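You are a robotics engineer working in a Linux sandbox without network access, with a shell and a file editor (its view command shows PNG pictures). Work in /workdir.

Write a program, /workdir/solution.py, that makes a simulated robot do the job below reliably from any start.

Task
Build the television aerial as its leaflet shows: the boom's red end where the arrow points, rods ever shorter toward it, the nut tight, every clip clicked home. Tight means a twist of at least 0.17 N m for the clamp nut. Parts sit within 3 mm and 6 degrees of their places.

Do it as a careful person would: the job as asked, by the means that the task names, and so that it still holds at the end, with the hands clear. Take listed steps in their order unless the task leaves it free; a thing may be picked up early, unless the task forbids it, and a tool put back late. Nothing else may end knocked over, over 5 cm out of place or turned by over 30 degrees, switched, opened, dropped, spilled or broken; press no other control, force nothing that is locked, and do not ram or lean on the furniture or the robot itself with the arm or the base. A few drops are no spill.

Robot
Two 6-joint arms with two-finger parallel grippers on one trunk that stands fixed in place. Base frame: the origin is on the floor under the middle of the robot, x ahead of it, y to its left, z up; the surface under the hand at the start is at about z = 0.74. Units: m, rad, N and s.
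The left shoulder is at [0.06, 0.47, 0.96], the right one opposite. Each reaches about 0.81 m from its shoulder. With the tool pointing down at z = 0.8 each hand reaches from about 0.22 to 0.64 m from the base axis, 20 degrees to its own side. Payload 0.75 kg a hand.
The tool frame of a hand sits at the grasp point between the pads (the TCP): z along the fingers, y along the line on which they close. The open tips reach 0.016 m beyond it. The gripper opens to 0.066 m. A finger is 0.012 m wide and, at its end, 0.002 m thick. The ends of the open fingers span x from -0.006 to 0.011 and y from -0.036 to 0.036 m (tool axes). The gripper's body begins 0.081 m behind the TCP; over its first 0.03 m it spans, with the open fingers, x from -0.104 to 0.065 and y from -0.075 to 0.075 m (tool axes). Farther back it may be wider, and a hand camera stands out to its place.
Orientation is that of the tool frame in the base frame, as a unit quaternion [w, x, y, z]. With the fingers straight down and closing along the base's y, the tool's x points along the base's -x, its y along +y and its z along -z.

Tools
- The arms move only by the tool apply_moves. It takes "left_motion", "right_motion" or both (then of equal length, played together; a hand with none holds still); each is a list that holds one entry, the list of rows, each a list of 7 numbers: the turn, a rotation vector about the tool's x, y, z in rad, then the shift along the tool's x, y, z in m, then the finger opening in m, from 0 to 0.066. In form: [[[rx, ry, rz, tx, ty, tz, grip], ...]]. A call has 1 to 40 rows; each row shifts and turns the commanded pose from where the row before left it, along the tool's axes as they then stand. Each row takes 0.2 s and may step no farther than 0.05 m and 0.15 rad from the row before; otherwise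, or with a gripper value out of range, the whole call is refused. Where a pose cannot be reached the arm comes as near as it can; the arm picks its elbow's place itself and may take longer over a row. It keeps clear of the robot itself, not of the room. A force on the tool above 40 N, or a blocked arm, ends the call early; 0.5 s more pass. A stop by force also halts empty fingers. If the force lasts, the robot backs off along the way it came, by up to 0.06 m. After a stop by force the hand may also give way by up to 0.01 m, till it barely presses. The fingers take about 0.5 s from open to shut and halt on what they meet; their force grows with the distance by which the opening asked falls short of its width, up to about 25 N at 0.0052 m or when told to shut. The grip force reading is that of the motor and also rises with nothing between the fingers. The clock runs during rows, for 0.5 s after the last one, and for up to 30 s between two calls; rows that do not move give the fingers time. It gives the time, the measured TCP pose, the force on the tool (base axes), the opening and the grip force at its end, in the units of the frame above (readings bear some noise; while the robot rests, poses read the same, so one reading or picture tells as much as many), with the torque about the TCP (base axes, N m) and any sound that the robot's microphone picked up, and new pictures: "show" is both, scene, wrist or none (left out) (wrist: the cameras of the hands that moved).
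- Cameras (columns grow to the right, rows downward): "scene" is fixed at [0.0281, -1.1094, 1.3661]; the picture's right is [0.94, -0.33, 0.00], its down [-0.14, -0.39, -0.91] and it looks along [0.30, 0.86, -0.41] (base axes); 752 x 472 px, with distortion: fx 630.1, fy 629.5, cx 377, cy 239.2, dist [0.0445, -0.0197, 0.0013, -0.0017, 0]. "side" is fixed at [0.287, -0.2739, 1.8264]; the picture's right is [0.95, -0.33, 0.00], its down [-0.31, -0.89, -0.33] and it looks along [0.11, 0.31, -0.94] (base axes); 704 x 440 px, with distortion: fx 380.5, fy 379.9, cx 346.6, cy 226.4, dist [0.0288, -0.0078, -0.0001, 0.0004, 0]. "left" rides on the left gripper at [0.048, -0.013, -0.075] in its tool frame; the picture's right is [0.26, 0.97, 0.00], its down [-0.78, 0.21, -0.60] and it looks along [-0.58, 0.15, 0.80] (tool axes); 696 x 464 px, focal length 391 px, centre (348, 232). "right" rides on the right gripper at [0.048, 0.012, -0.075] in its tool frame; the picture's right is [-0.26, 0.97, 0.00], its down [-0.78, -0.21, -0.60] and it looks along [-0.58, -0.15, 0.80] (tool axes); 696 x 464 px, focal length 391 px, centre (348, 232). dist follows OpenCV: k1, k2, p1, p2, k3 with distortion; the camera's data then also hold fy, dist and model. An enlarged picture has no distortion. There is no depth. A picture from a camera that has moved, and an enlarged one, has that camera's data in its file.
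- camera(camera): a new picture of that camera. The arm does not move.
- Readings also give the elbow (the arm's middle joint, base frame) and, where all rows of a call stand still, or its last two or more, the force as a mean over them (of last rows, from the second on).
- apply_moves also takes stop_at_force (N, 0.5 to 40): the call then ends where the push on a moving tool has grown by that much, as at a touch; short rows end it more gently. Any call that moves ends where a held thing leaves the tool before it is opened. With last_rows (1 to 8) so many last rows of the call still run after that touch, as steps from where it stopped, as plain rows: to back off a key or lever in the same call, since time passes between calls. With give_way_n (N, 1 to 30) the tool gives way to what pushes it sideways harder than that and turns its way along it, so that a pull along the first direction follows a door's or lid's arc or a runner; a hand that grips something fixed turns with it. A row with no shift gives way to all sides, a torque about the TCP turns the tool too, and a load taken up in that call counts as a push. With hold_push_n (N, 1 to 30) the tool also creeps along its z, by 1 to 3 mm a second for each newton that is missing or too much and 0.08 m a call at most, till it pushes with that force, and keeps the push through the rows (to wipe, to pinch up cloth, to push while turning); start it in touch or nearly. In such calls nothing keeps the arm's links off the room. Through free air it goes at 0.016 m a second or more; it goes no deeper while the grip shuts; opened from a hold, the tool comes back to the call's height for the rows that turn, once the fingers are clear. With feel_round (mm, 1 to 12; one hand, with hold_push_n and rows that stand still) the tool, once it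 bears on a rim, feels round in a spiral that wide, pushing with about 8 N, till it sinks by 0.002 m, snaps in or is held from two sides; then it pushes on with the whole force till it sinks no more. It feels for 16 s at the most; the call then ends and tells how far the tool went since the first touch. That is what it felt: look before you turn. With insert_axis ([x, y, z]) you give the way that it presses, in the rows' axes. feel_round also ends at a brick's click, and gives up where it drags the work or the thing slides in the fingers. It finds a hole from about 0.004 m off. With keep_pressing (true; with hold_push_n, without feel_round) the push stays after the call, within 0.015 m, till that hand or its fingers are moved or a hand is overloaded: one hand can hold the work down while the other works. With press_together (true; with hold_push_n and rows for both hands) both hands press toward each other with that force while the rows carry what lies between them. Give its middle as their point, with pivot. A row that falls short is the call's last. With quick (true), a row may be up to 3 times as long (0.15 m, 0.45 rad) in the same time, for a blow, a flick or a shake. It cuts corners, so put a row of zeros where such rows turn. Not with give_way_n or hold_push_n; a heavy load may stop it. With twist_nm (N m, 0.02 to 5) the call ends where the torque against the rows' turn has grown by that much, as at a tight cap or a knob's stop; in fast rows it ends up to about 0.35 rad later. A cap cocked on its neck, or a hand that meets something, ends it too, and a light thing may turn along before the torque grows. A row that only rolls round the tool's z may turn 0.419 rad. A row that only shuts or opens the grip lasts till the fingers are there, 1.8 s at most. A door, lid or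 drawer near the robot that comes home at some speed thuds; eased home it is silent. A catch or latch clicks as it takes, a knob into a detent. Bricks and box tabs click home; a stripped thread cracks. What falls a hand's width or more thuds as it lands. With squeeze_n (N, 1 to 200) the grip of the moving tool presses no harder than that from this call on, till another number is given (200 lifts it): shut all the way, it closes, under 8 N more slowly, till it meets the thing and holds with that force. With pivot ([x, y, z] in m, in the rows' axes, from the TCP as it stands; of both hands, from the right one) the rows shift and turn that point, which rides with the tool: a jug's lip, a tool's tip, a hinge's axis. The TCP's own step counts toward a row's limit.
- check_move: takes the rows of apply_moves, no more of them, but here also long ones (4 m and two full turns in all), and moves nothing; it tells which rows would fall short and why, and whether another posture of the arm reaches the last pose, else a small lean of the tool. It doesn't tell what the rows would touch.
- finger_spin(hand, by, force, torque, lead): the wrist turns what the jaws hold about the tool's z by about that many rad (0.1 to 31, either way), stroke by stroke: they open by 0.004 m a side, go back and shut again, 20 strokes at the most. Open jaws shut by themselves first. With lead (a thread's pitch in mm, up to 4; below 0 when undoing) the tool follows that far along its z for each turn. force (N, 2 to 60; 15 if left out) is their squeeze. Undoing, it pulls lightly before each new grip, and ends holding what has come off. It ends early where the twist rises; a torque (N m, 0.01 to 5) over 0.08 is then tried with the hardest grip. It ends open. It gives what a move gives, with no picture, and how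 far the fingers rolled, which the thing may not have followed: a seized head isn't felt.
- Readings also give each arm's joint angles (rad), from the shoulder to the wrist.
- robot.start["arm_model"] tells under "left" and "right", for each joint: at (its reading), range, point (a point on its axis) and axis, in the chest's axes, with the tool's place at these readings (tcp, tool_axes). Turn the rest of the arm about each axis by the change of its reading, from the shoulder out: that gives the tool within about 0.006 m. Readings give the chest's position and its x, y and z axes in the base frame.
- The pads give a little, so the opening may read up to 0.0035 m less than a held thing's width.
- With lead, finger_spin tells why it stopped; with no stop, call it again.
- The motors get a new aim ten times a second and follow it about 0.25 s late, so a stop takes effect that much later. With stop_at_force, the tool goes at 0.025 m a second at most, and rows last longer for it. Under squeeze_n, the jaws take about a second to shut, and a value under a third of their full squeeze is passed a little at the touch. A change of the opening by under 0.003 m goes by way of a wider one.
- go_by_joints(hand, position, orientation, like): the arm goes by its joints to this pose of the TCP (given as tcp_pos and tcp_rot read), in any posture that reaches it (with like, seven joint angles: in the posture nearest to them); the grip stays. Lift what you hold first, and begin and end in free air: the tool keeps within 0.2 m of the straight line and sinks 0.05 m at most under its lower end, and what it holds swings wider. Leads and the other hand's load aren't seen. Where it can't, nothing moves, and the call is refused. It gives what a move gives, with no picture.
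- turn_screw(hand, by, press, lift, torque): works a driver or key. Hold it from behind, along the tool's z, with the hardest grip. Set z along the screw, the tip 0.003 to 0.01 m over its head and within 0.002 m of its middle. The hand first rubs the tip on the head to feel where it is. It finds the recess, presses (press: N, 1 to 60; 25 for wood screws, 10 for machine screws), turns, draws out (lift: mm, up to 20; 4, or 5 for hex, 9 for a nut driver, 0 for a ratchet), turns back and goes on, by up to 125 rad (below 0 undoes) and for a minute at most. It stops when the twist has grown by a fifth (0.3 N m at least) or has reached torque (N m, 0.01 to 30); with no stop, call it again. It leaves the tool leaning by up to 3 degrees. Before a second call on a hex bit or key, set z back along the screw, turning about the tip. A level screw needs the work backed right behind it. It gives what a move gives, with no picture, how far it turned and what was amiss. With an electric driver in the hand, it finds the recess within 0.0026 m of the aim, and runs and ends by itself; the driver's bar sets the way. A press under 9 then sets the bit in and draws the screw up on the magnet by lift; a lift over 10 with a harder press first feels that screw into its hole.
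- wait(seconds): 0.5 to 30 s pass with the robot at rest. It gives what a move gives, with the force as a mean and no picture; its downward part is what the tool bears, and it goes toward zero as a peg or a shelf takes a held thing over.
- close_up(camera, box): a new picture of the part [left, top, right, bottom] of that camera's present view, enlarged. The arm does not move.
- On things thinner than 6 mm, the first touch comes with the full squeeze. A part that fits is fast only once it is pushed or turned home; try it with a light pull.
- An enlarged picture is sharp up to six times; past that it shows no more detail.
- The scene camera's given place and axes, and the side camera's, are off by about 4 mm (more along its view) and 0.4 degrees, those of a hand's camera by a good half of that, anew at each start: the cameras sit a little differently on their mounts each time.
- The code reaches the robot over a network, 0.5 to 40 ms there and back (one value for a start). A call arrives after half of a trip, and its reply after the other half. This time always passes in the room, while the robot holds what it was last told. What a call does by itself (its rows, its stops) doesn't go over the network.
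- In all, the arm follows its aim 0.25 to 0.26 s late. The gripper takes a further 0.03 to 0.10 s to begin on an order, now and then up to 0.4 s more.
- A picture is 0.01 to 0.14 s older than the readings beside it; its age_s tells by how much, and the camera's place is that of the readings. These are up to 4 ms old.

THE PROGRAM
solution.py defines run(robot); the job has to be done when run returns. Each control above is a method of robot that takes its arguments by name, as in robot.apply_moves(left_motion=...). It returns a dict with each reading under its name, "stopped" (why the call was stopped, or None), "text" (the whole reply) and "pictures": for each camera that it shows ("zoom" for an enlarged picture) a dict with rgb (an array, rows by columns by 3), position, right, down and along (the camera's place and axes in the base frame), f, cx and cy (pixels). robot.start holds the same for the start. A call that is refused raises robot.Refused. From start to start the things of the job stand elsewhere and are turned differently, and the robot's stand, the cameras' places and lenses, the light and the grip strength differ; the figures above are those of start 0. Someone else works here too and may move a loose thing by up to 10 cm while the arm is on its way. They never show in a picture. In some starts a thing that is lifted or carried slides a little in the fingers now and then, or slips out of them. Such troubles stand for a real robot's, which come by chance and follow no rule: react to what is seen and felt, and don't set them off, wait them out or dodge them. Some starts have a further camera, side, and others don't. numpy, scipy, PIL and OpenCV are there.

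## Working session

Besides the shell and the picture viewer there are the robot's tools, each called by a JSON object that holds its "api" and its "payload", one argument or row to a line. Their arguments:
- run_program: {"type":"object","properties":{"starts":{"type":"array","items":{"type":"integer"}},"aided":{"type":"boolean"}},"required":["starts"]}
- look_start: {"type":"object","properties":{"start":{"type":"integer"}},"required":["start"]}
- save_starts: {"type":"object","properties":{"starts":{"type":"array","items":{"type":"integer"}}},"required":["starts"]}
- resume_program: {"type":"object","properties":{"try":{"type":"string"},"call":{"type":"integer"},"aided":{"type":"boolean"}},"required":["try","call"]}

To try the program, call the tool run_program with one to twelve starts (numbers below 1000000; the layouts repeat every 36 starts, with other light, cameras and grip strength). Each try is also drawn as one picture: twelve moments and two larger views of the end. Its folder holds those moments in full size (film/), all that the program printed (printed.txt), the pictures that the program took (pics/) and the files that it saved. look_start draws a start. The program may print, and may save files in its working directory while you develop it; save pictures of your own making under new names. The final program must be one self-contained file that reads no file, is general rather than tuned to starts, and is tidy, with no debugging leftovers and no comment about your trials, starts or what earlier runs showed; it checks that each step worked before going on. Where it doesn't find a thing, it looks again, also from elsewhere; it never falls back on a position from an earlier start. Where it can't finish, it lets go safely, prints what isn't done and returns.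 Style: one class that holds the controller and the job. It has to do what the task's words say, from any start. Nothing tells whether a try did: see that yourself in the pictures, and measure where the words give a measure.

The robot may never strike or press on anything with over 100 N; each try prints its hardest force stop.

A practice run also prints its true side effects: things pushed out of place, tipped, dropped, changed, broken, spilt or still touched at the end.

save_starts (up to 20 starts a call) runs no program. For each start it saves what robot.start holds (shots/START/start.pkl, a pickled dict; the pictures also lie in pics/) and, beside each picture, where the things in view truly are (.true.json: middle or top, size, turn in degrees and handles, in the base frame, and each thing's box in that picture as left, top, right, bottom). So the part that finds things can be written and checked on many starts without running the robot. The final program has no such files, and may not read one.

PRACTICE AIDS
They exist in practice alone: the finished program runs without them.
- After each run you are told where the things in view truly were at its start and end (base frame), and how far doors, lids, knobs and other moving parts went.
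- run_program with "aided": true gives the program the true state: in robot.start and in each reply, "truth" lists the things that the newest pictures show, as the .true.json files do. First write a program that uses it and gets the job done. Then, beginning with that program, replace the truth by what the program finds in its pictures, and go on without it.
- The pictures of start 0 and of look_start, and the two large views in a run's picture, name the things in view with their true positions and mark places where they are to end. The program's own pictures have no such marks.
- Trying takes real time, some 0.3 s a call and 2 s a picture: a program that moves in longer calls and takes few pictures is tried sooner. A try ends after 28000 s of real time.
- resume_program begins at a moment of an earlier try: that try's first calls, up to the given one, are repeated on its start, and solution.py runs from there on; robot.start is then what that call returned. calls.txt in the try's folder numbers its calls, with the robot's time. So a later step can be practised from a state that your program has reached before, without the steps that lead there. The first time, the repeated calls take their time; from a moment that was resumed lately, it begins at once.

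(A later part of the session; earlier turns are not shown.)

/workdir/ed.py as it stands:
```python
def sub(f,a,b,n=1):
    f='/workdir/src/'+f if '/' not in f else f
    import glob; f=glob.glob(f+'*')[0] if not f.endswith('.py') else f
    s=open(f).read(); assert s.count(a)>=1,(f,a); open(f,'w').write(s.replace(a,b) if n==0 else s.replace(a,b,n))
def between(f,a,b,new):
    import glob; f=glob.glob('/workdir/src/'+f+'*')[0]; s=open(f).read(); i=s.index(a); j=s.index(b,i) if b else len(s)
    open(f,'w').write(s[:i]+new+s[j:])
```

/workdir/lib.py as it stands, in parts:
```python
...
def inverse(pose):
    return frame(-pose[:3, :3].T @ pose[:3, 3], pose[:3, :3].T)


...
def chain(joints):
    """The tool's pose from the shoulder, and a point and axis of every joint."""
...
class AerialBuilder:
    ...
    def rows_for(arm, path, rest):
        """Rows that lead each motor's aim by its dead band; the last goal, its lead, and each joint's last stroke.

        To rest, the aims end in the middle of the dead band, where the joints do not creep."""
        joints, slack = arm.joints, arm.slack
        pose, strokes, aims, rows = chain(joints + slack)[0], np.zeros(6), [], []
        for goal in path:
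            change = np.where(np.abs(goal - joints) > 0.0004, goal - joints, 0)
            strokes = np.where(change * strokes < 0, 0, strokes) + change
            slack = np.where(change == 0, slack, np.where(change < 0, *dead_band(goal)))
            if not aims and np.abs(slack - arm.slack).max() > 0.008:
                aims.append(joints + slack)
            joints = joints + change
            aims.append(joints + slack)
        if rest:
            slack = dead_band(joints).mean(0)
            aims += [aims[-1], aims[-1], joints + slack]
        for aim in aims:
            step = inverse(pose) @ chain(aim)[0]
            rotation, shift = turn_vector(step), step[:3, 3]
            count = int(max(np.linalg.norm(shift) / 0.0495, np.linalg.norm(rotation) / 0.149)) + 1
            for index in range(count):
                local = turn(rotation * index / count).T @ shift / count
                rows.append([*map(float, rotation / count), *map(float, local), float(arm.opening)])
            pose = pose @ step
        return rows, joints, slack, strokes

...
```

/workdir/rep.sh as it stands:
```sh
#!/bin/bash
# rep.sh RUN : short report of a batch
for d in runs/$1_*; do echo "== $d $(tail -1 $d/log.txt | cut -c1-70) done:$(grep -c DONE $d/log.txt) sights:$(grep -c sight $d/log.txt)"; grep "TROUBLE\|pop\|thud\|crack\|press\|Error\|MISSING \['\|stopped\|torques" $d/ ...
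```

{"api": "run_program", "payload": {
  "starts": [0,1,2,5,6,11,14,17]
}}

```text
start 0: the program ran to its end; ended at 1607 s after 825 calls; force stops 0; side effects: none; picture: runs/036_start0/film.png
truly, at the start (base frame, m): aerial foot middle [0.565, 0.042, 0.784], turned 86.0 degrees; aerial boom middle [0.315, 0.055, 0.763], turned -88.0 degrees; washer middle [0.335, -0.278, 0.757], turned -90.0 degrees; balun board middle [0.313, -0.242, 0.756], turned -56.0 degrees; clamp nut middle [0.491, -0.288, 0.756], turned 9.0 degrees; gain knob middle [0.298, -0.356, 0.756], turned 52.0 degrees; brown director middle [0.512, 0.383, 0.758], turned 14.0 degrees; red director middle [0.377, 0.239, 0.75], turned 0.0 degrees; orange director middle [0.712, 0.349, 0.75], turned 117.0 degrees; yellow director middle [0.336, 0.475, 0.758], turned 174.0 degrees; green director middle [0.454, 0.423, 0.758], turned 10.0 degrees; blue director middle [0.676, 0.458, 0.75], turned 78.0 degrees; purple director middle [0.378, 0.398, 0.758], turned 0.0 degrees; grey director middle [0.585, 0.237, 0.75], turned -8.0 degrees; folded dipole middle [0.581, -0.12, 0.75], turned 85.0 degrees; dipole cover middle [0.368, -0.367, 0.758], turned -60.0 degrees
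truly, at the end (base frame, m): aerial foot middle [0.418, -0.08, 0.784], turned 85.0 degrees; aerial boom middle [0.418, -0.076, 0.807], turned 86.0 degrees; balun board middle [0.41, -0.217, 0.827], turned 87.0 degrees; clamp nut middle [0.418, -0.08, 0.824], turned -34.0 degrees; gain knob middle [0.458, -0.083, 0.773], turned 163.0 degrees; brown director middle [0.412, -0.171, 0.817], turned 87.0 degrees; red director middle [0.415, -0.126, 0.817], turned -93.0 degrees; orange director middle [0.42, -0.038, 0.817], turned 86.0 degrees; yellow director middle [0.422, -0.005, 0.817], turned -93.0 degrees; green director middle [0.424, 0.028, 0.817], turned 87.0 degrees; blue director middle [0.426, 0.061, 0.817], turned 86.0 degrees; purple director middle [0.429, 0.094, 0.817], turned -94.0 degrees; grey director middle [0.431, 0.127, 0.817], turned 86.0 degrees; folded dipole middle [0.409, -0.217, 0.816], turned 87.0 degrees; dipole cover middle [0.409, -0.217, 0.83], turned -94.0 degrees; reflector bracket middle [0.406, -0.274, 0.842], turned 87.0 degrees
Trouble: the foot is not where it was
Trouble: the green director does not go home
The aerial is built.
troubles 2

start 1: the program did not end by itself; ended at 133 s after 46 calls; force stops 0; side effects: aerial foot is still touched; picture: runs/036_start1/film.png
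truly, at the start (base frame, m): aerial foot middle [0.458, 0.05, 0.784], turned -158.0 degrees; aerial boom middle [0.269, 0.067, 0.763], turned -91.0 degrees; washer middle [0.285, -0.278, 0.757], turned -90.0 degrees; balun board middle [0.384, -0.179, 0.754], turned -161.0 degrees; clamp nut middle [0.534, -0.146, 0.748], turned 114.0 degrees; gain knob middle [0.335, -0.178, 0.752], turned -166.0 degrees; brown director middle [0.664, 0.417, 0.75], turned -150.0 degrees; red director middle [0.449, 0.204, 0.75], turned -90.0 degrees; orange director middle [0.456, 0.29, 0.75], turned -111.0 degrees; yellow director middle [0.377, 0.238, 0.75], turned 90.0 degrees; green director middle [0.413, 0.411, 0.758], turned -73.0 degrees; blue director middle [0.289, 0.484, 0.754], turned 100.0 degrees; purple director middle [0.32, 0.471, 0.758], turned 9.0 degrees; grey director middle [0.43, 0.495, 0.75], turned -86.0 degrees; folded dipole middle [0.45, -0.278, 0.758], turned 0.0 degrees; dipole cover middle [0.455, -0.1, 0.75], turned 46.0 degrees
truly, at the end (base frame, m): aerial foot middle [0.458, 0.05, 0.784], turned -158.0 degrees; aerial boom middle [0.269, 0.067, 0.763], turned -91.0 degrees; washer middle [0.285, -0.278, 0.757], turned -90.0 degrees; balun board middle [0.289, -0.33, 0.756], turned -1.0 degrees; clamp nut middle [0.534, -0.146, 0.748], turned 114.0 degrees; gain knob middle [0.335, -0.178, 0.752], turned -166.0 degrees; brown director middle [0.664, 0.417, 0.75], turned -150.0 degrees; red director middle [0.449, 0.204, 0.75], turned -90.0 degrees; orange director middle [0.456, 0.29, 0.75], turned -111.0 degrees; yellow director middle [0.377, 0.238, 0.75], turned 90.0 degrees; green director middle [0.413, 0.411, 0.758], turned -73.0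 degrees; blue director middle [0.289, 0.484, 0.754], turned 100.0 degrees; purple director middle [0.32, 0.471, 0.758], turned 9.0 degrees; grey director middle [0.43, 0.495, 0.75], turned -86.0 degrees; folded dipole middle [0.45, -0.278, 0.758], turned 0.0 degrees; dipole cover middle [0.362, -0.306, 0.758], turned -1.0 degrees

start 2: the program ran to its end; ended at 247 s after 84 calls; force stops 0; side effects: aerial foot is still touched; picture: runs/036_start2/film.png
truly, at the start (base frame, m): aerial foot middle [0.505, 0.04, 0.784], turned -90.0 degrees; aerial boom middle [0.31, -0.094, 0.763], turned -95.0 degrees; washer middle [0.335, -0.328, 0.757], turned -90.0 degrees; balun board middle [0.373, -0.448, 0.748], turned 138.0 degrees; clamp nut middle [0.37, -0.182, 0.748], turned 10.0 degrees; gain knob middle [0.495, -0.442, 0.748], turned 120.0 degrees; brown director middle [0.475, 0.217, 0.75], turned 84.0 degrees; red director middle [0.363, 0.382, 0.758], turned 167.0 degrees; orange director middle [0.6, 0.348, 0.758], turned 0.0 degrees; yellow director middle [0.32, 0.348, 0.758], turned 0.0 degrees; green director middle [0.601, 0.189, 0.75], turned -9.0 degrees; blue director middle [0.657, 0.236, 0.75], turned 165.0 degrees; purple director middle [0.41, 0.11, 0.75], turned 166.0 degrees; grey director middle [0.282, 0.258, 0.75], turned -3.0 degrees; folded dipole middle [0.485, -0.188, 0.75], turned -160.0 degrees; dipole cover middle [0.315, -0.397, 0.758], turned 11.0 degrees
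truly, at the end (base frame, m): aerial foot middle [0.504, 0.041, 0.784], turned -89.0 degrees; aerial boom middle [0.31, -0.094, 0.763], turned -95.0 degrees; washer middle [0.335, -0.328, 0.757], turned -90.0 degrees; balun board middle [0.373, -0.448, 0.748], turned 138.0 degrees; clamp nut middle [0.379, -0.265, 0.756], turned -116.0 degrees; gain knob middle [0.495, -0.442, 0.748], turned 120.0 degrees; brown director middle [0.281, 0.01, 0.75], turned 0.0 degrees; red director middle [0.363, 0.382, 0.758], turned 168.0 degrees; orange director middle [0.6, 0.348, 0.758], turned 0.0 degrees; yellow director middle [0.32, 0.348, 0.758], turned 0.0 degrees; green director middle [0.601, 0.189, 0.75], turned -9.0 degrees; blue director middle [0.657, 0.236, 0.75], turned 165.0 degrees; purple director middle [0.483, 0.36, 0.758], turned 120.0 degrees; grey director middle [0.282, 0.258, 0.75], turned -3.0 degrees; folded dipole middle [0.505, -0.315, 0.758], turned 180.0 degrees; dipole cover middle [0.315, -0.397, 0.758], turned 11.0 degrees
Trouble: the dipole is not where it was
CRASH
troubles 1

start 5: the program did not end by itself; ended at 187 s after 58 calls; force stops 0; side effects: aerial foot is still touched; picture: runs/036_start5/film.png
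truly, at the start (base frame, m): aerial foot middle [0.519, 0.008, 0.784], turned -85.0 degrees; aerial boom middle [0.317, -0.001, 0.763], turned -86.0 degrees; washer middle [0.335, -0.328, 0.757], turned -90.0 degrees; balun board middle [0.503, -0.38, 0.756], turned -137.0 degrees; clamp nut middle [0.373, -0.436, 0.75], turned -3.0 degrees; gain knob middle [0.401, -0.054, 0.748], turned -62.0 degrees; brown director middle [0.52, 0.348, 0.758], turned 0.0 degrees; red director middle [0.4, 0.348, 0.758], turned 0.0 degrees; orange director middle [0.702, 0.391, 0.75], turned 156.0 degrees; yellow director middle [0.356, 0.317, 0.758], turned -174.0 degrees; green director middle [0.48, 0.348, 0.758], turned 0.0 degrees; blue director middle [0.612, 0.226, 0.75], turned 101.0 degrees; purple director middle [0.458, 0.208, 0.75], turned 106.0 degrees; grey director middle [0.44, 0.348, 0.758], turned 0.0 degrees; folded dipole middle [0.598, -0.156, 0.75], turned 77.0 degrees; dipole cover middle [0.413, -0.181, 0.75], turned 116.0 degrees
truly, at the end (base frame, m): aerial foot middle [0.519, 0.008, 0.784], turned -85.0 degrees; aerial boom middle [0.317, -0.001, 0.763], turned -86.0 degrees; balun board middle [0.503, -0.38, 0.756], turned -137.0 degrees; clamp nut middle [0.373, -0.436, 0.75], turned -3.0 degrees; gain knob middle [0.409, -0.267, 0.756], turned 143.0 degrees; brown director middle [0.52, 0.348, 0.758], turned 0.0 degrees; red director middle [0.4, 0.348, 0.758], turned 0.0 degrees; orange director middle [0.702, 0.391, 0.75], turned 156.0 degrees; yellow director middle [0.356, 0.317, 0.758], turned -175.0 degrees; green director middle [0.48, 0.348, 0.758], turned 0.0 degrees; blue director middle [0.612, 0.226, 0.75], turned 101.0 degrees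; purple director middle [0.569, 0.32, 0.758], turned 4.0 degrees; grey director middle [0.44, 0.348, 0.758], turned 0.0 degrees; folded dipole middle [0.598, -0.156, 0.75], turned 77.0 degrees; dipole cover middle [0.418, -0.366, 0.758], turned 154.0 degrees; reflector bracket middle [0.324, -0.375, 0.783], turned -71.0 degrees

start 6: the program ran to its end; ended at 1863 s after 1144 calls; force stops 0; side effects: none; picture: runs/036_start6/film.png
truly, at the start (base frame, m): aerial foot middle [0.543, -0.106, 0.784], turned -22.0 degrees; aerial boom middle [0.313, -0.094, 0.763], turned -85.0 degrees; balun board middle [0.387, -0.535, 0.752], turned -22.0 degrees; clamp nut middle [0.396, -0.305, 0.748], turned -106.0 degrees; gain knob middle [0.466, -0.344, 0.756], turned -40.0 degrees; brown director middle [0.394, 0.153, 0.756], turned 8.0 degrees; red director middle [0.357, 0.355, 0.746], turned -81.0 degrees; orange director middle [0.576, 0.23, 0.758], turned -21.0 degrees; yellow director middle [0.524, 0.087, 0.75], turned 119.0 degrees; green director middle [0.685, 0.193, 0.75], turned -94.0 degrees; blue director middle [0.494, 0.306, 0.758], turned 24.0 degrees; purple director middle [0.647, 0.29, 0.746], turned 171.0 degrees; grey director middle [0.444, 0.251, 0.758], turned 1.0 degrees; folded dipole middle [0.454, -0.543, 0.75], turned 9.0 degrees; dipole cover middle [0.461, -0.283, 0.75], turned 171.0 degrees; reflector bracket middle [0.54, -0.235, 0.775], turned 149.0 degrees
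truly, at the end (base frame, m): aerial foot middle [0.416, -0.088, 0.784], turned 89.0 degrees; aerial boom middle [0.416, -0.085, 0.807], turned 90.0 degrees; balun board middle [0.386, -0.535, 0.752], turned -22.0 degrees; clamp nut middle [0.416, -0.088, 0.824], turned 175.0 degrees; gain knob middle [0.456, -0.089, 0.773], turned 107.0 degrees; brown director middle [0.417, -0.18, 0.817], turned 90.0 degrees; red director middle [0.416, -0.135, 0.817], turned 90.0 degrees; orange director middle [0.416, -0.046, 0.817], turned 91.0 degrees; yellow director middle [0.415, -0.013, 0.817], turned 91.0 degrees; green director middle [0.415, 0.02, 0.817], turned 91.0 degrees; blue director middle [0.415, 0.053, 0.817], turned 91.0 degrees; purple director middle [0.415, 0.086, 0.817], turned 91.0 degrees; grey director middle [0.444, 0.251, 0.758], turned 1.0 degrees; folded dipole middle [0.454, -0.543, 0.75], turned 9.0 degrees; dipole cover middle [0.407, -0.41, 0.758], turned -63.0 degrees; reflector bracket middle [0.54, -0.235, 0.775], turned 149.0 degrees
Trouble: the orange director does not go home
Trouble: the orange director does not go home
Trouble: the orange director does not go home
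Trouble: the green director does not go home
ABORT
troubles 4

start 11: the simulator could not run this start; take another

start 14: the program ran to its end; ended at 1437 s after 880 calls; force stops 0; side effects: aerial red is still touched; picture: runs/036_start14/film.png
truly, at the start (base frame, m): aerial foot middle [0.57, 0.129, 0.784], turned 3.0 degrees; aerial boom middle [0.392, 0.093, 0.747], turned -99.0 degrees; washer middle [0.335, -0.228, 0.757], turned -90.0 degrees; balun board middle [0.424, -0.279, 0.756], turned 142.0 degrees; clamp nut middle [0.452, -0.106, 0.748], turned -29.0 degrees; gain knob middle [0.452, -0.048, 0.748], turned 163.0 degrees; brown director middle [0.545, 0.297, 0.75], turned -171.0 degrees; red director middle [0.4, 0.448, 0.758], turned 0.0 degrees; orange director middle [0.703, 0.445, 0.75], turned -115.0 degrees; yellow director middle [0.32, 0.448, 0.758], turned 0.0 degrees; green director middle [0.526, 0.526, 0.758], turned -79.0 degrees; blue director middle [0.636, 0.263, 0.75], turned 41.0 degrees; purple director middle [0.36, 0.448, 0.758], turned 0.0 degrees; grey director middle [0.42, 0.338, 0.75], turned -92.0 degrees; folded dipole middle [0.522, -0.259, 0.758], turned -154.0 degrees; dipole cover middle [0.53, -0.008, 0.75], turned 170.0 degrees
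truly, at the end (base frame, m): aerial foot middle [0.399, -0.032, 0.784], turned 63.0 degrees; aerial boom middle [0.401, -0.03, 0.807], turned 62.0 degrees; balun board middle [0.433, -0.292, 0.756], turned -90.0 degrees; clamp nut middle [0.399, -0.032, 0.824], turned -169.0 degrees; gain knob middle [0.435, -0.05, 0.773], turned -45.0 degrees; brown director middle [0.545, 0.297, 0.75], turned -171.0 degrees; red director middle [0.375, -0.073, 0.844], turned 61.0 degrees; orange director middle [0.703, 0.445, 0.75], turned -115.0 degrees; yellow director middle [0.32, 0.448, 0.758], turned 0.0 degrees; green director middle [0.526, 0.526, 0.758], turned -79.0 degrees; blue director middle [0.636, 0.263, 0.75], turned 41.0 degrees; purple director middle [0.36, 0.448, 0.758], turned 0.0 degrees; grey director middle [0.42, 0.338, 0.75], turned -92.0 degrees; folded dipole middle [0.522, -0.259, 0.758], turned -154.0 degrees; dipole cover middle [0.556, -0.191, 0.758], turned 60.0 degrees; reflector bracket middle [0.33, -0.369, 0.75], turned -161.0 degrees
Trouble: the knob is not where it was
Trouble: the foot is not where it was
Trouble: the red director cannot be brought over its seat
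Trouble: the red director does not go home
Trouble: the red director does not go home
Trouble: the red director does not go home
ABORT
troubles 6

start 17: the program ran to its end; ended at 2205 s after 1236 calls; force stops 0; side effects: none; picture: runs/036_start17/film.png
truly, at the start (base frame, m): aerial foot middle [0.546, 0.051, 0.784], turned 92.0 degrees; aerial boom middle [0.339, 0.001, 0.763], turned 95.0 degrees; washer middle [0.332, -0.334, 0.757], turned -94.0 degrees; balun board middle [0.323, -0.399, 0.756], turned 33.0 degrees; clamp nut middle [0.405, -0.142, 0.748], turned -45.0 degrees; gain knob middle [0.296, -0.339, 0.756], turned 80.0 degrees; brown director middle [0.598, 0.195, 0.75], turned -75.0 degrees; red director middle [0.413, 0.358, 0.758], turned 1.0 degrees; orange director middle [0.57, 0.375, 0.758], turned -179.0 degrees; yellow director middle [0.348, 0.416, 0.758], turned 12.0 degrees; green director middle [0.456, 0.41, 0.758], turned -174.0 degrees; blue director middle [0.697, 0.39, 0.75], turned -53.0 degrees; purple director middle [0.407, 0.185, 0.75], turned 9.0 degrees; grey director middle [0.33, 0.291, 0.758], turned 45.0 degrees; folded dipole middle [0.513, -0.272, 0.758], turned 178.0 degrees; dipole cover middle [0.592, -0.178, 0.75], turned 25.0 degrees
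truly, at the end (base frame, m): aerial foot middle [0.415, -0.086, 0.784], turned 84.0 degrees; aerial boom middle [0.326, -0.056, 0.763], turned -93.0 degrees; washer middle [0.332, -0.334, 0.757], turned -94.0 degrees; balun board middle [0.323, -0.399, 0.756], turned 33.0 degrees; clamp nut middle [0.535, -0.389, 0.756], turned -88.0 degrees; gain knob middle [0.296, -0.339, 0.756], turned 80.0 degrees; brown director middle [0.598, 0.195, 0.75], turned -75.0 degrees; red director middle [0.413, 0.358, 0.758], turned 1.0 degrees; orange director middle [0.57, 0.375, 0.758], turned -179.0 degrees; yellow director middle [0.348, 0.416, 0.758], turned 12.0 degrees; green director middle [0.456, 0.41, 0.758], turned -174.0 degrees; blue director middle [0.697, 0.39, 0.75], turned -53.0 degrees; purple director middle [0.407, 0.185, 0.75], turned 9.0 degrees; grey director middle [0.33, 0.291, 0.758], turned 45.0 degrees; folded dipole middle [0.513, -0.272, 0.758], turned 178.0 degrees; dipole cover middle [0.592, -0.178, 0.75], turned 25.0 degrees
ABORT
troubles 0
```

```bash
cd /workdir; ./rep.sh 036 8; free -m | head -2; for s in 1 5; do echo; tail -5 runs/036_start$s/log.txt | cut -c1-160; cat runs/036_start$s/printed.txt | tail -3; done; tail -22 runs/036_start2/log.txt | cut -c1-160
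```

```text
== runs/036_start0 [1606.6 c826] SAVED end real 2979 cpu 171 MB 486 done:18 sights:174
[275.7 c89] TROUBLE the foot is not where it was
[765.0 c292] torques [26.  26.9 24.  31.  29.  30.  16.  32.  19.1 24.  11.  16.9 22.  22.  18.9 16.9 11.9 -4.   4.   1. ]
[1049.1 c442]    ROBOT ['heard: pop']
[1244.6 c613] TROUBLE the green director does not go home
[1322.9 c656]    ROBOT ['heard: pop']
[1327.0 c659] press blue director 6 7
== runs/036_start1 [133.3 c47]    off [-0.8  0.5 -0.3 -0.5 -2.4 -1.6] done:0 sights:0
== runs/036_start11 [204.0 c87]    off [-0.4  0.2 -1.4  0.9 -1.9  5.5] done:0 sights:0
== runs/036_start14 [1437.2 c881] SAVED end real 2986 cpu 179 MB 487 done:4 sights:269
[334.2 c113] TROUBLE the knob is not where it was
[726.7 c291] torques [11.6  6.7  3.7  0.2 14.9  2.1 25.  26.2 23.2 29.  29.8 17.1 30.3 29.3  5.1 29.5 29.4  4.1 33.5 30.1]
[732.4 c295] TROUBLE the foot is not where it was
[883.9 c408] TROUBLE the red director cannot be brought over its seat
[1084.6 c578] TROUBLE the red director does not go home
[1290.0 c761] TROUBLE the red director does not go home
[1437.2 c881] TROUBLE the red director does not go home
== runs/036_start17 [2205.3 c1237] SAVED end real 3626 cpu 159 MB 489 done:0 sights:0
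== runs/036_start2 [247.3 c85] SAVED end real 811 cpu 109 MB 617 done:0 sights:0
[74.8 c18] TROUBLE the dipole is not where it was
ValueError: Non-positive determinant (left-handed or null coordinate frame) in rotation matrix 0: [[ 1632043.9 -1209995.9  -776316. ]
== runs/036_start5 [187.2 c59]    off [ 0.6 -0.4 -0.2  1.6  1.  -0.2] done:0 sights:0
== runs/036_start6 [1862.6 c1145] SAVED end real 3626 cpu 185 MB 540 done:11 sights:364
[615.4 c216] torques [16.  19.  17.  18.  23.1 17.1 19.  22.1 18.9 23.1 29.1 25.1 27.1 31.1 32. ]
[989.7 c498] TROUBLE the orange director does not go home
[1202.1 c676] TROUBLE the orange director does not go home
[1407.5 c855] TROUBLE the orange director does not go home
[1685.9 c1059] TROUBLE the green director does not go home
               total        used        free      shared  buff/cache   available
Mem:            3984         319        3718          13         142        3665

[128.6 c44]  f33 track foot v [38, 39] 0.52 of 647 [-0.6  0.1  0.3 -0.8  3.9  1.6]
[130.7 c45]    settle [-0.3  1.3  2.1  2.  -1.3  1.7]
[132.2 c46]    settle [ 0.2  0.9  0.6  2.1 -1.4  1.9]
[133.3 c47] gripped foot 23.8 24 31.7
[133.3 c47]    off [-0.8  0.5 -0.3 -0.5 -2.4 -1.6]

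[181.3 c56]  f38 track foot v [43, 44] 0.65 of 680 [ 0.8 -0.6  0.5  0.4 -1.9  1.5]
[183.6 c57]    settle [-0.3  0.   1.5 -0.4  0.1 -3.2]
[185.9 c58]    settle [ 0.8 -0.6  0.5  0.1  0.1 -1.1]
[187.2 c59] gripped foot 31.8 32 32.8
[187.2 c59]    off [ 0.6 -0.4 -0.2  1.6  1.  -0.2]
    ~~~~~~~~~~^^^^^^^^^^^^
  File "solution.py", line 1833, in slide
    self.move(arm, *[shifted(tool, 0.008 * Z) for tool in path], pace=0.008)
    ~~~~~~~~~^^^^^^^^^^^^^^^^^^^^^^^^^^^^^^^^^^^^^^^^^^^^^^^^^^^^^^^^^^^^^^^
  File "solution.py", line 729, in move
    self.follow({arm.hand: self.trace(arm, goals, pace)}, **options)
    ~~~~~~~~~~~^^^^^^^^^^^^^^^^^^^^^^^^^^^^^^^^^^^^^^^^^^^^^^^^^^^^^
  File "solution.py", line 703, in follow
    plans = {hand: self.rows_for(self.arms[hand], path, rest) for hand, path in paths.items()}
                   ~~~~~~~~~~~~~^^^^^^^^^^^^^^^^^^^^^^^^^^^^^
  File "solution.py", line 693, in rows_for
    rotation, shift = turn_vector(step), step[:3, 3]
                      ~~~~~~~~~~~^^^^^^
  File "solution.py", line 28, in turn_vector
    return Rotation.from_matrix(matrix[:3, :3]).as_rotvec()
           ~~~~~~~~~~~~~~~~~~~~^^^^^^^^^^^^^^^^
  File "scipy/spatial/transform/_rotation.pyx", line 1143, in scipy.spatial.transform._rotation.Rotation.from_matrix
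ValueError: Non-positive determinant (left-handed or null coordinate frame) in rotation matrix 0: [[ 1632043.9 -1209995.9  -776316. ]
 [-1315748.2   975494.5   625863.3]
 [ -785816.    582603.3   373789.9]].

[247.3 c85] SAVED end real 811 cpu 109 MB 617
```

```bash
cd /workdir && python3 - <<'E'
from ed import *
sub('40','''            step = inverse(pose) @ chain(aim)[0]
''','''            step, pose = inverse(pose) @ chain(aim)[0], chain(aim)[0]
''')
sub('40','''            pose = pose @ step
''','')
E
grep "shift\|seat " runs/036_start17/log.txt | cut -c1-100 | head -12; for s in 0 14 6; do echo == $s; grep -B1 -A1 "stroke\|torques" runs/036_start$s/log.txt | grep -v "settle\|^--" | tail -9 | cut -c1-170; done; grep "^c2\(6[5-9]\|[78][0-9]\|9[0-6]\) " runs/036_start0/readings.txt | cut -c1-150
```

```text
[40.9 c15] shift boom right 1.75 [330.7 -56.3 754.3] -93.4
[97.5 c29] shift bracket right 0.811 [ 437.8 -363.2  746.3] 177
[119.5 c42] shift nut right 1.01 [ 536.1 -394.1  746.3] -33.4
[142.8 c54] shift foot left 5.88 [430.  -80.  738.3] 85
[211.7 c65] shift boom right 2.16 [330.7 -56.3 754.3] -93.4
[240.9 c79] shift boom right 2.16 [330.7 -56.3 754.3] -93.4
[260.6 c91] shift boom right 2.16 [330.7 -56.3 754.3] -93.4
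[284.3 c105] shift boom right 2.16 [330.7 -56.3 754.3] -93.4
[304.3 c117] shift boom right 2.16 [330.7 -56.3 754.3] -93.4
[326.8 c130] shift boom right 2.16 [330.7 -56.3 754.3] -93.4
[378.9 c143] shift boom right 2.16 [330.7 -56.3 754.3] -93.4
[402.5 c156] shift boom right 2.16 [330.7 -56.3 754.3] -93.4
== 0
[661.2 c244] stroke 5.39 0.0801 False 19.4
[673.4 c248]  f127 track foot v [111] 0.57 of 792 [ 0.   0.5  0.1  0.6 -1.2 -1. ]
[690.3 c254] stroke 5.39 0.0792 False 19.4
[702.5 c258]  f128 track foot v [112] 0.53 of 791 [ 0.3  0.1  0.3  0.7 -1.8 -0.5]
[723.8 c264]    ROBOT ['stopped in row 38 (right hand): the torque grew by the amount asked; the commanded pose is now the measured one']
[723.8 c264] stroke 5.23 -0.119 True 19.4
[736.3 c268]  f129 track foot v [113] 0.54 of 790 [-0.3 -0.3 -0.2 -1.7  1.2  0.8]
[765.0 c292] torques [26.  26.9 24.  31.  29.  30.  16.  32.  19.1 24.  11.  16.9 22.  22.  18.9 16.9 11.9 -4.   4.   1. ]
[770.2 c296]  f130 track foot v [114] 0.71 of 830 [ 1.1  0.1  0.8 -0.3 -6.2 -5. ]
== 14
[645.6 c246] stroke 5.39 0.0616 False 19.4
[657.7 c250]  f123 track foot v [109] 0.57 of 715 [ 0.2  0.5  0.   0.4 -1.5 -0.4]
[670.6 c254] stroke 5.38 0.141 False 19.4
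[683.8 c258]  f124 track foot v [110] 0.58 of 737 [ 0.1 -0.2  0.   1.2  0.2 -1.9]
[693.4 c264]    ROBOT ['stopped in row 3 (right hand): the torque grew by the amount asked; the commanded pose is now the measured one']
[693.4 c264] stroke 0.295 -0.0593 True 19.6
[698.1 c267]  f125 track foot v [111] 0.63 of 737 [-0.4 -0.5  0.1 -0.2 -0.2 -2.7]
[726.7 c291] torques [11.6  6.7  3.7  0.2 14.9  2.1 25.  26.2 23.2 29.  29.8 17.1 30.3 29.3  5.1 29.5 29.4  4.1 33.5 30.1]
[732.4 c295]  f126 track foot v [112] 0.16 of 820 [ -1.3  -0.4   0.7  -2.2  -9.3 -44.1]
== 6
[494.3 c169]  f98 track foot v [80] 0.56 of 704 [-0.1  0.  -0.3 -1.1 -1.5  1.6]
[515.3 c175] stroke 5.39 -0.0105 False 20.5
[529.1 c179]  f99 track foot v [81] 0.55 of 714 [ 0.3  0.2  0.5  1.3 -0.3 -0.5]
[547.9 c185] stroke 5.39 0.00964 False 19.4
[561.3 c189]  f100 track foot v [82] 0.56 of 719 [-0.1  0.  -0.3 -0.6  0.3  0.2]
[580.1 c195] stroke 5.38 0.171 True 19.4
[593.4 c199]  f101 track foot v [83] 0.58 of 704 [-0.4 -0.4 -0.1 -0.4  0.1 -0. ]
[615.4 c216] torques [16.  19.  17.  18.  23.1 17.1 19.  22.1 18.9 23.1 29.1 25.1 27.1 31.1 32. ]
[621.0 c220]  f102 track foot v [84] 0.69 of 811 [  0.4  -0.8   1.4  -2.3  -7.5 -15.5]
c265 725.8 r [424.6 -81.5 837.3] F [-0.5  0.1  1.5] T [-11.   9.  -5.] q [ 45.2  42.9  66.6   4.2  72.3 144.4] w 19.4 25
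c266 726.7 r [424.5 -81.4 837.2] F [ 0.7  1.3 -0.5] T [-14.   0.  -2.] q [ 45.2  42.9  66.6   4.3  72.3 144.4] w 34.6 0
c267 735.4 r [424.3 -82.  843.8] F [ 2.3  3.5 -4.5] T [15. -7. -3.] q [  45.1   42.4   66.2    4.6   73.4 -153.3] w 34.6 0
c268 736.3 r [423.9 -82.4 844.2] F [-3.7 -2.9 -4.7] T [ 19. -31.  -2.] q [  45.1   42.4   66.2    4.6   73.6 -155.1] w 34.6 0
c269 738.1 r [423.4 -83.  834.3] F [ 6.2  7.7 -0.4] T [-20.  27.  -1.] q [  45.1   43.3   66.4    4.6   72.9 -155.1] w 34.6 0
c270 739.8 r [423.5 -81.6 836.2] F [ 9.4  9.9 -0.4] T [-23.  28.   5.] q [  45.2   43.1   66.4    4.5   72.7 -155. ] w 34.6 0
c271 741.5 r [424.3 -81.5 840.3] F [ 3.1  2.6 -0.2] T [-17.  17.   2.] q [  45.2   42.7   66.4    4.3   72.8 -154.8] w 34.6 0
c272 742.8 r [424.3 -81.6 840.3] F [3.5 2.8 1. ] T [-16.   8.   5.] q [  45.2   42.7   66.4    4.4   72.8 -154.8] w 20.9 25
c273 743.7 r [424.3 -81.5 840.3] F [ 1.1 -0.7 -0.5] T [-12.  16.  26.] q [  45.2   42.7   66.4    4.4   72.8 -153.8] w 20.9 25
c274 744.8 r [424.6 -81.8 840.5] F [8.  6.8 2.6] T [-19.  23.  27.] q [  45.1   42.7   66.4    4.4   72.8 -152.8] w 20.9 25
c275 745.9 r [424.3 -81.5 840.5] F [-8.6 -7.8  0.3] T [ 26. -27.  24.] q [  45.2   42.7   66.4    4.4   72.8 -151.5] w 20.9 25
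c276 747.0 r [424.6 -81.9 840.3] F [4.7 4.7 1.7] T [-28.  21.  31.] q [  45.1   42.7   66.4    4.4   72.8 -150.6] w 20.9 25
c277 748.1 r [424.6 -81.9 840.3] F [3.2 4.2 2.2] T [-30.  17.  29.] q [  45.1   42.7   66.4    4.4   72.8 -149.6] w 20.9 25
c278 749.1 r [424.6 -81.8 840.5] F [5.4 4.6 3.2] T [-31.  24.  30.] q [  45.1   42.7   66.4    4.4   72.8 -148.5] w 20.9 25
c279 750.3 r [424.6 -81.9 840.5] F [-8.  -7.9 -0.5] T [ 26. -24.  16.] q [  45.1   42.7   66.4    4.4   72.8 -147.2] w 20.9 25
c280 751.4 r [424.6 -81.9 840.5] F [5.5 4.6 0.9] T [-31.  19.  32.] q [  45.1   42.7   66.4    4.4   72.8 -146.1] w 20.9 25
c281 752.5 r [424.4 -81.9 840.5] F [-9.2 -8.7 -0.5] T [ 21. -31.  19.] q [  45.1   42.7   66.4    4.4   72.9 -144.8] w 20.9 25
c282 753.6 r [424.6 -81.8 840.3] F [4.9 4.3 2.3] T [-29.  22.  24.] q [  45.1   42.7   66.4    4.4   72.8 -143.7] w 20.9 25
c283 754.7 r [424.5 -81.8 840.8] F [-12.6 -11.2  -0.6] T [ 26. -25.  11.] q [  45.1   42.7   66.2    4.4   73.1 -142.2] w 20.9 25
c284 755.8 r [424.5 -81.8 840.3] F [7.6 7.  2.5] T [-28.  27.  17.] q [  45.1   42.8   66.2    4.4   73.1 -140.9] w 20.9 25
c285 756.9 r [424.5 -81.8 840.3] F [4.4 4.7 1. ] T [-27.  18.  22.] q [  45.1   42.8   66.2    4.4   73.1 -139.7] w 20.9 25
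c286 758.0 r [424.5 -81.8 840.3] F [4.9 4.9 1.3] T [-25.  15.  22.] q [  45.1   42.8   66.2    4.4   73.1 -138.5] w 20.9 25
c287 759.1 r [424.4 -81.8 840.7] F [4.2 4.9 1.1] T [-30.  17.  19.] q [  45.1   42.7   66.2    4.5   73.1 -137.2] w 20.9 25
c288 760.2 r [424.4 -81.8 840.6] F [3.8 4.8 3.2] T [-28.  20.  17.] q [  45.1   42.7   66.3    4.5   73.  -135.9] w 20.9 25
c289 761.3 r [424.7 -81.6 840.5] F [9.6 8.1 4.1] T [-31.  26.  12.] q [  45.1   42.7   66.3    4.5   72.9 -134.4] w 20.5 25
c290 762.4 r [425.  -81.8 840.5] F [-5.2 -5.4  0.4] T [ 34. -21.  -4.] q [  45.1   42.7   66.3    4.4   72.9 -132.4] w 20.2 25
c291 763.9 r [425.6 -82.1 840.5] F [7.9 6.8 3.5] T [-32.  23.   4.] q [  45.    42.7   66.3    4.4   72.8 -130.6] w 20.2 25
c292 765.0 r [425.5 -82.3 840.5] F [-6.6 -5.8  0.8] T [ 28. -21.   1.] q [  45.    42.7   66.3    4.4   72.9 -128.6] w 19.8 24
c293 766.5 r [425.7 -82.2 840.5] F [10.6 11.1  5.6] T [-19.  37.  -9.] q [  45.    42.7   66.3    4.4   72.8 -128.5] w 19.4 25
c294 767.6 r [425.4 -82.5 840.2] F [3.6 4.  0.5] T [-2. -7. -1.] q [  45.    42.7   66.4    4.4   72.8 -129. ] w 34.6 0
c295 769.1 r [425.  -83.4 868. ] F [-1.1 -0.6 -5.8] T [ 22. -32.  -2.] q [  45.    40.8   64.4    4.3   77.  -128.8] w 34.6 0
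c296 770.2 r [425.2 -83.4 906.2] F [ 1.3  1.5 -6.2] T [ 22. -16.  -5.] q [  45.    39.2   59.8    4.3   83.6 -128.8] w 65.5 0
```

```bash
cd /workdir && sed -n '/seat orange director/,/TROUBLE/p' runs/036_start6/log.txt | grep -v " f[0-9]* \(track\|hold\)" | cut -c1-110 | head -56; grep "shift\|seat " runs/036_start6/log.txt | cut -c1-100 | tail -14
```

```text
[784.0 c317] seat orange director left 8.19 [ 50.3  -4.8 -86.3]
[797.2 c321]    settle [-0.   0.2  0.2 -1.1  4.1  0.8]
[798.5 c322] gripped orange director 10.6 12 33.2
[798.5 c322]    off [-0.1 -0.1 -0.4 -2.3  0.6 -3. ]
[810.6 c326] sight orange director [ 2.5 -2.4 31.8  5.5 11.5  0.7]
[812.0 c328] sight orange director [ 1.8 -0.9 16.8 -0.1  2.  -2.9]
[813.6 c330] sight orange director [-0.4 -1.7 12.2 -4.   6.7 -2.8]
[815.0 c332] sight orange director [ 0.8 -1.1 10.4 -1.6 -2.  -3.8]
[817.1 c334] sight orange director [ 0.4 -0.4  1.7  2.4 -1.8  0.6]
[818.8 c336] sight orange director [ 0.7 -0.4  0.2 -8.3 -7.2  5.3]
[820.5 c338] sight orange director [ 0.6 -0.4 -0.  -7.2 -8.   8. ]
[822.4 c340] sight orange director [  0.5  -0.5  -0.1 -13.5  -9.5   9.7]
[824.3 c342] sight orange director [  0.6  -0.6  -0.2 -25.4 -19.1  10.8]
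[826.2 c344] sight orange director [  0.3  -0.7   0.5 -41.2 -33.5  17.6]
[828.2 c346] sight orange director [  0.3  -0.8   0.3 -48.8 -36.4  17.8]
[831.8 c349] sight orange director [ -1.   -0.1  19.    0.1 -15.5   3.6]
[834.9 c351] sight orange director [  2.4   0.2   6.1   6.1 -10.7  -1.8]
[837.9 c354] sight orange director [ -0.2   1.8  19.4   3.2 -11.6  -3.2]
[839.2 c356] sight orange director [-1.8  0.9 14.3 -0.6  5.7  4. ]
[840.7 c358] sight orange director [-1.7 -0.7  9.2 -6.  13.2  4.9]
[842.8 c360] sight orange director [0.2 0.2 0.7 9.  2.6 2.5]
[845.5 c362] sight orange director [ 0.4  0.1  0.3 -3.   0.7  0.1]
[847.4 c364] sight orange director [ 0.4  0.1  0.5 -7.8 -3.3  5.3]
[849.3 c366] sight orange director [  0.4  -0.    0.4 -17.8 -14.7  15. ]
[851.3 c368] sight orange director [  0.3  -0.3   0.5 -27.2 -17.9  15.6]
[853.2 c370] sight orange director [  0.3  -0.6   0.5 -40.8 -26.5  22.3]
[855.1 c372] sight orange director [  0.3  -0.7   0.5 -47.2 -33.4  26.5]
[858.5 c375] sight orange director [  2.1   0.4  16.4   3.2 -11.1 -11.7]
[860.1 c377] sight orange director [-0.1 -0.2 15.1  1.3 -5.7 -0.2]
[863.0 c379] sight orange director [-0.1 -0.1  1.1  0.6  5.9  0.3]
[864.9 c381] sight orange director [ 0.4 -0.   1.  -5.2  6.5  4.7]
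[866.8 c383] sight orange director [  0.4  -0.1   0.7 -10.    0.3   3.8]
[868.7 c385] sight orange director [  0.3  -0.5   0.7 -20.8  -7.5  10.3]
[870.6 c387] sight orange director [  0.2  -0.6   0.7 -28.6 -11.8  13.1]
[872.6 c389] sight orange director [  0.2  -0.7   0.7 -41.8 -19.8  19.9]
[874.6 c391] sight orange director [  0.1  -0.8   0.8 -48.6 -31.6  19.3]
[878.4 c394] sight orange director [-0.8 -0.4 16.8  2.9 -3.  -2.7]
[881.3 c396] sight orange director [ 0.   0.1  2.9  3.3  7.9 -1.5]
[883.3 c398] sight orange director [-0.1 -0.5  1.1 -4.1  4.   5.7]
[885.2 c400] sight orange director [ -0.   -0.5   0.8 -10.   -4.5  11.5]
[887.2 c402] sight orange director [ -0.1  -0.6   0.9 -20.   -6.   13.3]
[889.6 c404] sight orange director [ -0.   -0.7   0.9 -35.3 -15.7  19.9]
[891.8 c406] sight orange director [  0.   -0.6   0.8 -39.4 -23.3  28.6]
[893.7 c408] sight orange director [  0.1  -0.7   0.7 -49.1 -32.7  29.7]
[897.3 c411] sight orange director [ 0.9 -0.3 18.3  7.9 -9.1 -4.3]
[900.2 c413] sight orange director [ 0.5  0.   3.   1.8  4.3 -1.8]
[902.0 c415] sight orange director [ 0.5 -0.5  1.1 -6.6  3.6  5.7]
[903.9 c417] sight orange director [  0.5  -0.5   0.9 -14.1  -2.7   8.9]
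[905.8 c419] sight orange director [  0.5  -0.6   0.9 -21.5  -6.4  12.6]
[907.7 c421] sight orange director [  0.5  -0.7   0.8 -32.3 -15.7  17.6]
[909.6 c423] sight orange director [  0.3  -0.7   0.8 -38.2 -21.1  19.7]
[911.5 c425] sight orange director [  0.2  -0.8   0.7 -51.2 -26.8  25.9]
[914.9 c428] sight orange director [  1.1  -0.8  18.8   0.7 -10.5  -2.6]
[918.1 c430] sight orange director [ 0.1 -0.3  2.2  1.8  0.4 -2.7]
[920.0 c432] sight orange director [ 0.7 -0.3  1.2 -4.3  2.5  7.8]
[921.9 c434] sight orange director [ 0.6 -0.3  0.9 -6.1  1.2  7.5]
[720.9 c284] shift brown director left 1.62 [325.5 -30.4 749.4] 178
[751.3 c298] seat brown director right 0.616 [   0.5    0.1 -100. ]
[784.0 c317] seat orange director left 8.19 [ 50.3  -4.8 -86.3]
[1006.8 c505] seat orange director left 7.66 [ 40.   -2.5 -91.6]
[1213.4 c682] seat orange director left 8.18 [ 50.7  -1.4 -86.2]
[1420.3 c861] seat orange director left 8.67 [ 38.9  -0.1 -92.1]
[1467.2 c889] seat yellow director left 4.94 [ 27.3  -0.1 -96.2]
[1499.1 c911] shift green director left 6.6 [335.  244.4 749.4] 178
[1524.0 c923] seat green director left 1.78 [ 14.   -0.1 -99. ]
[1698.1 c1065] seat green director left 1.82 [ 14.3   0.9 -99. ]
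[1733.0 c1083] seat blue director left 1.03 [   0.6   -0.  -100. ]
[1770.3 c1100] shift purple director left 47.1 [330.7 119.5 747.5] 85
[1801.3 c1114] shift purple director left 11 [335.8 269.4 750.1] 28
[1834.9 c1128] seat purple director left 0.711 [   0.9    0.2 -100. ]
```

```bash
cd /workdir && grep "^c\(33[3-9]\|34[0-6]\|39[5-9]\|40[0-8]\) " runs/036_start6/readings.txt | cut -c1-150; grep " c\(33[4-9]\|34[0-6]\)\] .*\(hold\|track\)" runs/036_start6/log.txt | cut -c1-130; echo; grep -B9 "heard: snap" runs/036_start6/log.txt | grep "sight\|snap" | cut -c1-100 | tail -42
```

```text
c333 817.1 l [421.8 -48.7 834.5] F [-4.   7.1  3.8] T [ 8. 10.  7.] q [-63.7  55.5  49.8  30.4  59.5 107.6] w 10.6 33
c335 818.8 l [422.  -48.6 832.8] F [-6.4 15.1  3.7] T [-25. -18. -17.] q [-63.5  55.8  49.3  29.5  59.7 107.9] w 10.6 34
c337 820.5 l [422.1 -48.6 832.5] F [ 4.7 -2.7  7.3] T [-25. -35. -26.] q [-63.5  55.8  49.4  29.6  59.6 107.6] w 10.6 33
c339 822.4 l [421.9 -48.4 832.7] F [ 11.1 -14.2  11.5] T [ 27. -27.   4.] q [-63.4  55.7  49.4  29.2  59.6 107.7] w 10.6 33
c341 824.3 l [422.2 -48.2 832.8] F [  9.9 -10.   11.5] T [ 26. -36.   3.] q [-63.1  55.6  49.4  28.2  59.5 108. ] w 10.6 33
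c343 826.2 l [421.9 -47.9 832.9] F [10.8 -5.5 11.1] T [-12. -49. -18.] q [-62.9  55.4  49.6  27.2  59.3 107.9] w 10.6 33
c345 828.2 l [422.3 -47.7 832.9] F [ 15.2 -13.6  14.7] T [ 15. -50.  -6.] q [-62.7  55.3  49.6  26.8  59.2 107.9] w 10.6 33
c395 881.3 l [419.7 -47.6 835.1] F [-9.6 17.4  3. ] T [31.  4. 16.] q [-64.3  55.9  49.1  31.7  61.1 105.2] w 10.6 33
c397 883.3 l [419.2 -47.5 832.9] F [-3.5  7.6  7.2] T [25. -9.  9.] q [-64.2  56.1  49.   31.2  61.1 105.1] w 10.6 33
c399 885.2 l [419.8 -47.4 832.7] F [  7.  -12.6  12.6] T [33.  6. 12.] q [-64.   56.   49.1  30.8  60.8 104.8] w 10.6 33
c401 887.2 l [419.7 -47.5 832.8] F [ 8.8 -8.6 13. ] T [ 29. -24.   7.] q [-63.9  56.1  48.7  30.   61.1 105.3] w 10.6 33
c403 889.6 l [419.8 -47.3 832.8] F [ 1.9  8.7 10.4] T [-29. -45. -30.] q [-63.6  56.1  48.5  28.9  61.2 105.5] w 10.6 33
c405 891.8 l [419.9 -47.2 832.8] F [10.4 -8.5 15.8] T [ 10. -27.  -7.] q [-63.5  56.1  48.3  28.5  61.3 105.1] w 10.6 33
c407 893.7 l [420.3 -47.  832.7] F [ 16.8 -18.6  17.2] T [ 37. -37.  -1.] q [-63.2  55.9  48.6  27.8  60.9 105.2] w 10.6 32
[817.1 c334]  f177 hold orange director v [131] 0.68 of 213 [ 0.   0.  -0.  -0.4  0.6 -0.7]
[817.1 c334]  f178 track foot v [130, 131] 0.59 of 879 [ 0.3 -0.1  0.7 -3.7  0.1 -0.9]
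[818.8 c336]  f179 hold orange director v [132] 0.68 of 214 [ 0.  -0.  -0.   0.   0.2  0.2]
[818.8 c336]  f180 track foot v [131, 132] 0.60 of 886 [-0.1  0.3 -0.2  0.2  1.7  0.9]
[820.5 c338]  f181 hold orange director v [133] 0.68 of 213 [ 0.  -0.  -0.  -0.3 -0.1 -0.5]
[820.5 c338]  f182 track foot v [132, 133] 0.60 of 887 [ 0.1 -0.1  0.  -1.4 -0.   0.3]
[822.4 c340]  f183 hold orange director v [134] 0.68 of 213 [-0.  -0.   0.   2.  -0.1  1.4]
[822.4 c340]  f184 track foot v [133, 134] 0.59 of 894 [-0.1  0.   0.1  0.5 -1.1 -0.2]
[824.3 c342]  f185 hold orange director v [135] 0.67 of 212 [ 0.   0.  -0.  -0.4 -0.1 -0.2]
[824.3 c342]  f186 track foot v [134, 135] 0.59 of 890 [ 0.2 -0.1  0.2 -1.5  0.8  3.5]
[826.2 c344]  f187 hold orange director v [136] 0.67 of 211 [ 0.  -0.   0.   0.1  1.1 -0.3]
[826.2 c344]  f188 track foot v [135, 136] 0.59 of 899 [-0.1 -0.1 -0.8  1.5 -4.9  2.4]
[828.2 c346]  f189 hold orange director v [137] 0.67 of 211 [-0.  -0.   0.1  1.1 -0.4  0.9]
[828.2 c346]  f190 track foot v [136, 137] 0.58 of 915 [ 0.6 -0.   0.2 -1.7 -2.1  3.5]

[168.9 c63] sight knob [ 0.6 -1.6 22.6 -6.2 -3.8 -0.8]
[169.7 c65] sight knob [ 0.1 -0.5 18.7 -4.4  2.2 -1.3]
[172.1 c67] sight knob [ 0.1 -0.4  1.2 -0.6 -7.4 -3.7]
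[173.0 c68]    ROBOT ['heard: snap']
[707.2 c273] sight red director [-1.6  0.3  6.9  7.2  5.   0.4]
[710.1 c276] sight red director [-0.9  0.2 16.7  0.5  5.3 -3.5]
[712.9 c278] sight red director [ 1.1  0.   1.7 10.1  1.2 -3.7]
[714.6 c279]    ROBOT ['heard: snap']
[772.0 c307] sight brown director [-0.4  0.6 32.6  2.9  3.5 -0.3]
[773.6 c309] sight brown director [-0.2  0.3 16.5  4.3  5.1  1.1]
[776.5 c311] sight brown director [ 0.1 -0.8  0.6 -0.9 -5.5  0.4]
[778.2 c312]    ROBOT ['heard: snap']
[1454.5 c879] sight orange director [ 0.3  0.9 14.8  2.1 -0.5 -0.4]
[1457.6 c881] sight orange director [-0.3 -0.3  2.4  2.3  0.1  2.9]
[1459.7 c883] sight orange director [-0.1 -0.4  0.7 -3.6  0.4  7.4]
[1461.7 c884]    ROBOT ['heard: snap']
[1485.8 c900] sight yellow director [-2.5 -0.3  6.3 -3.4  7.  -0.8]
[1488.9 c903] sight yellow director [-0.4  0.4 16.9  2.6 -2.1 -1.3]
[1491.9 c905] sight yellow director [ 0.4  0.3  1.6  3.4  0.9 -1.4]
[1493.8 c906]    ROBOT ['heard: snap']
[1722.0 c1073] sight green director [-0.2  0.5 30.1  0.4 -3.5  4.2]
[1723.4 c1075] sight green director [-0.9 -0.6 16.2 -2.9  1.7  0.7]
[1726.2 c1077] sight green director [-0.3 -0.5  0.7 -1.8  0.1 -0.4]
[1728.0 c1078]    ROBOT ['heard: snap']
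[1760.5 c1092] sight blue director [ 0.2 -0.3 31.8  7.3  1.3  7.1]
[1762.3 c1094] sight blue director [-0.7  1.3 15.7  0.1 -8.8 -6. ]
[1765.2 c1095]    ROBOT ['heard: snap']
[1850.6 c1135] sight purple director [-1.8  1.2 32.5 -3.2  0.9  4.6]
[1852.3 c1137] sight purple director [-1.1  0.4 16.6 -6.8  3.9  1.2]
[1855.8 c1139] sight purple director [ 0.5 -0.1  0.6  5.6 -1.3  2.2]
[1857.6 c1140]    ROBOT ['heard: snap']
```

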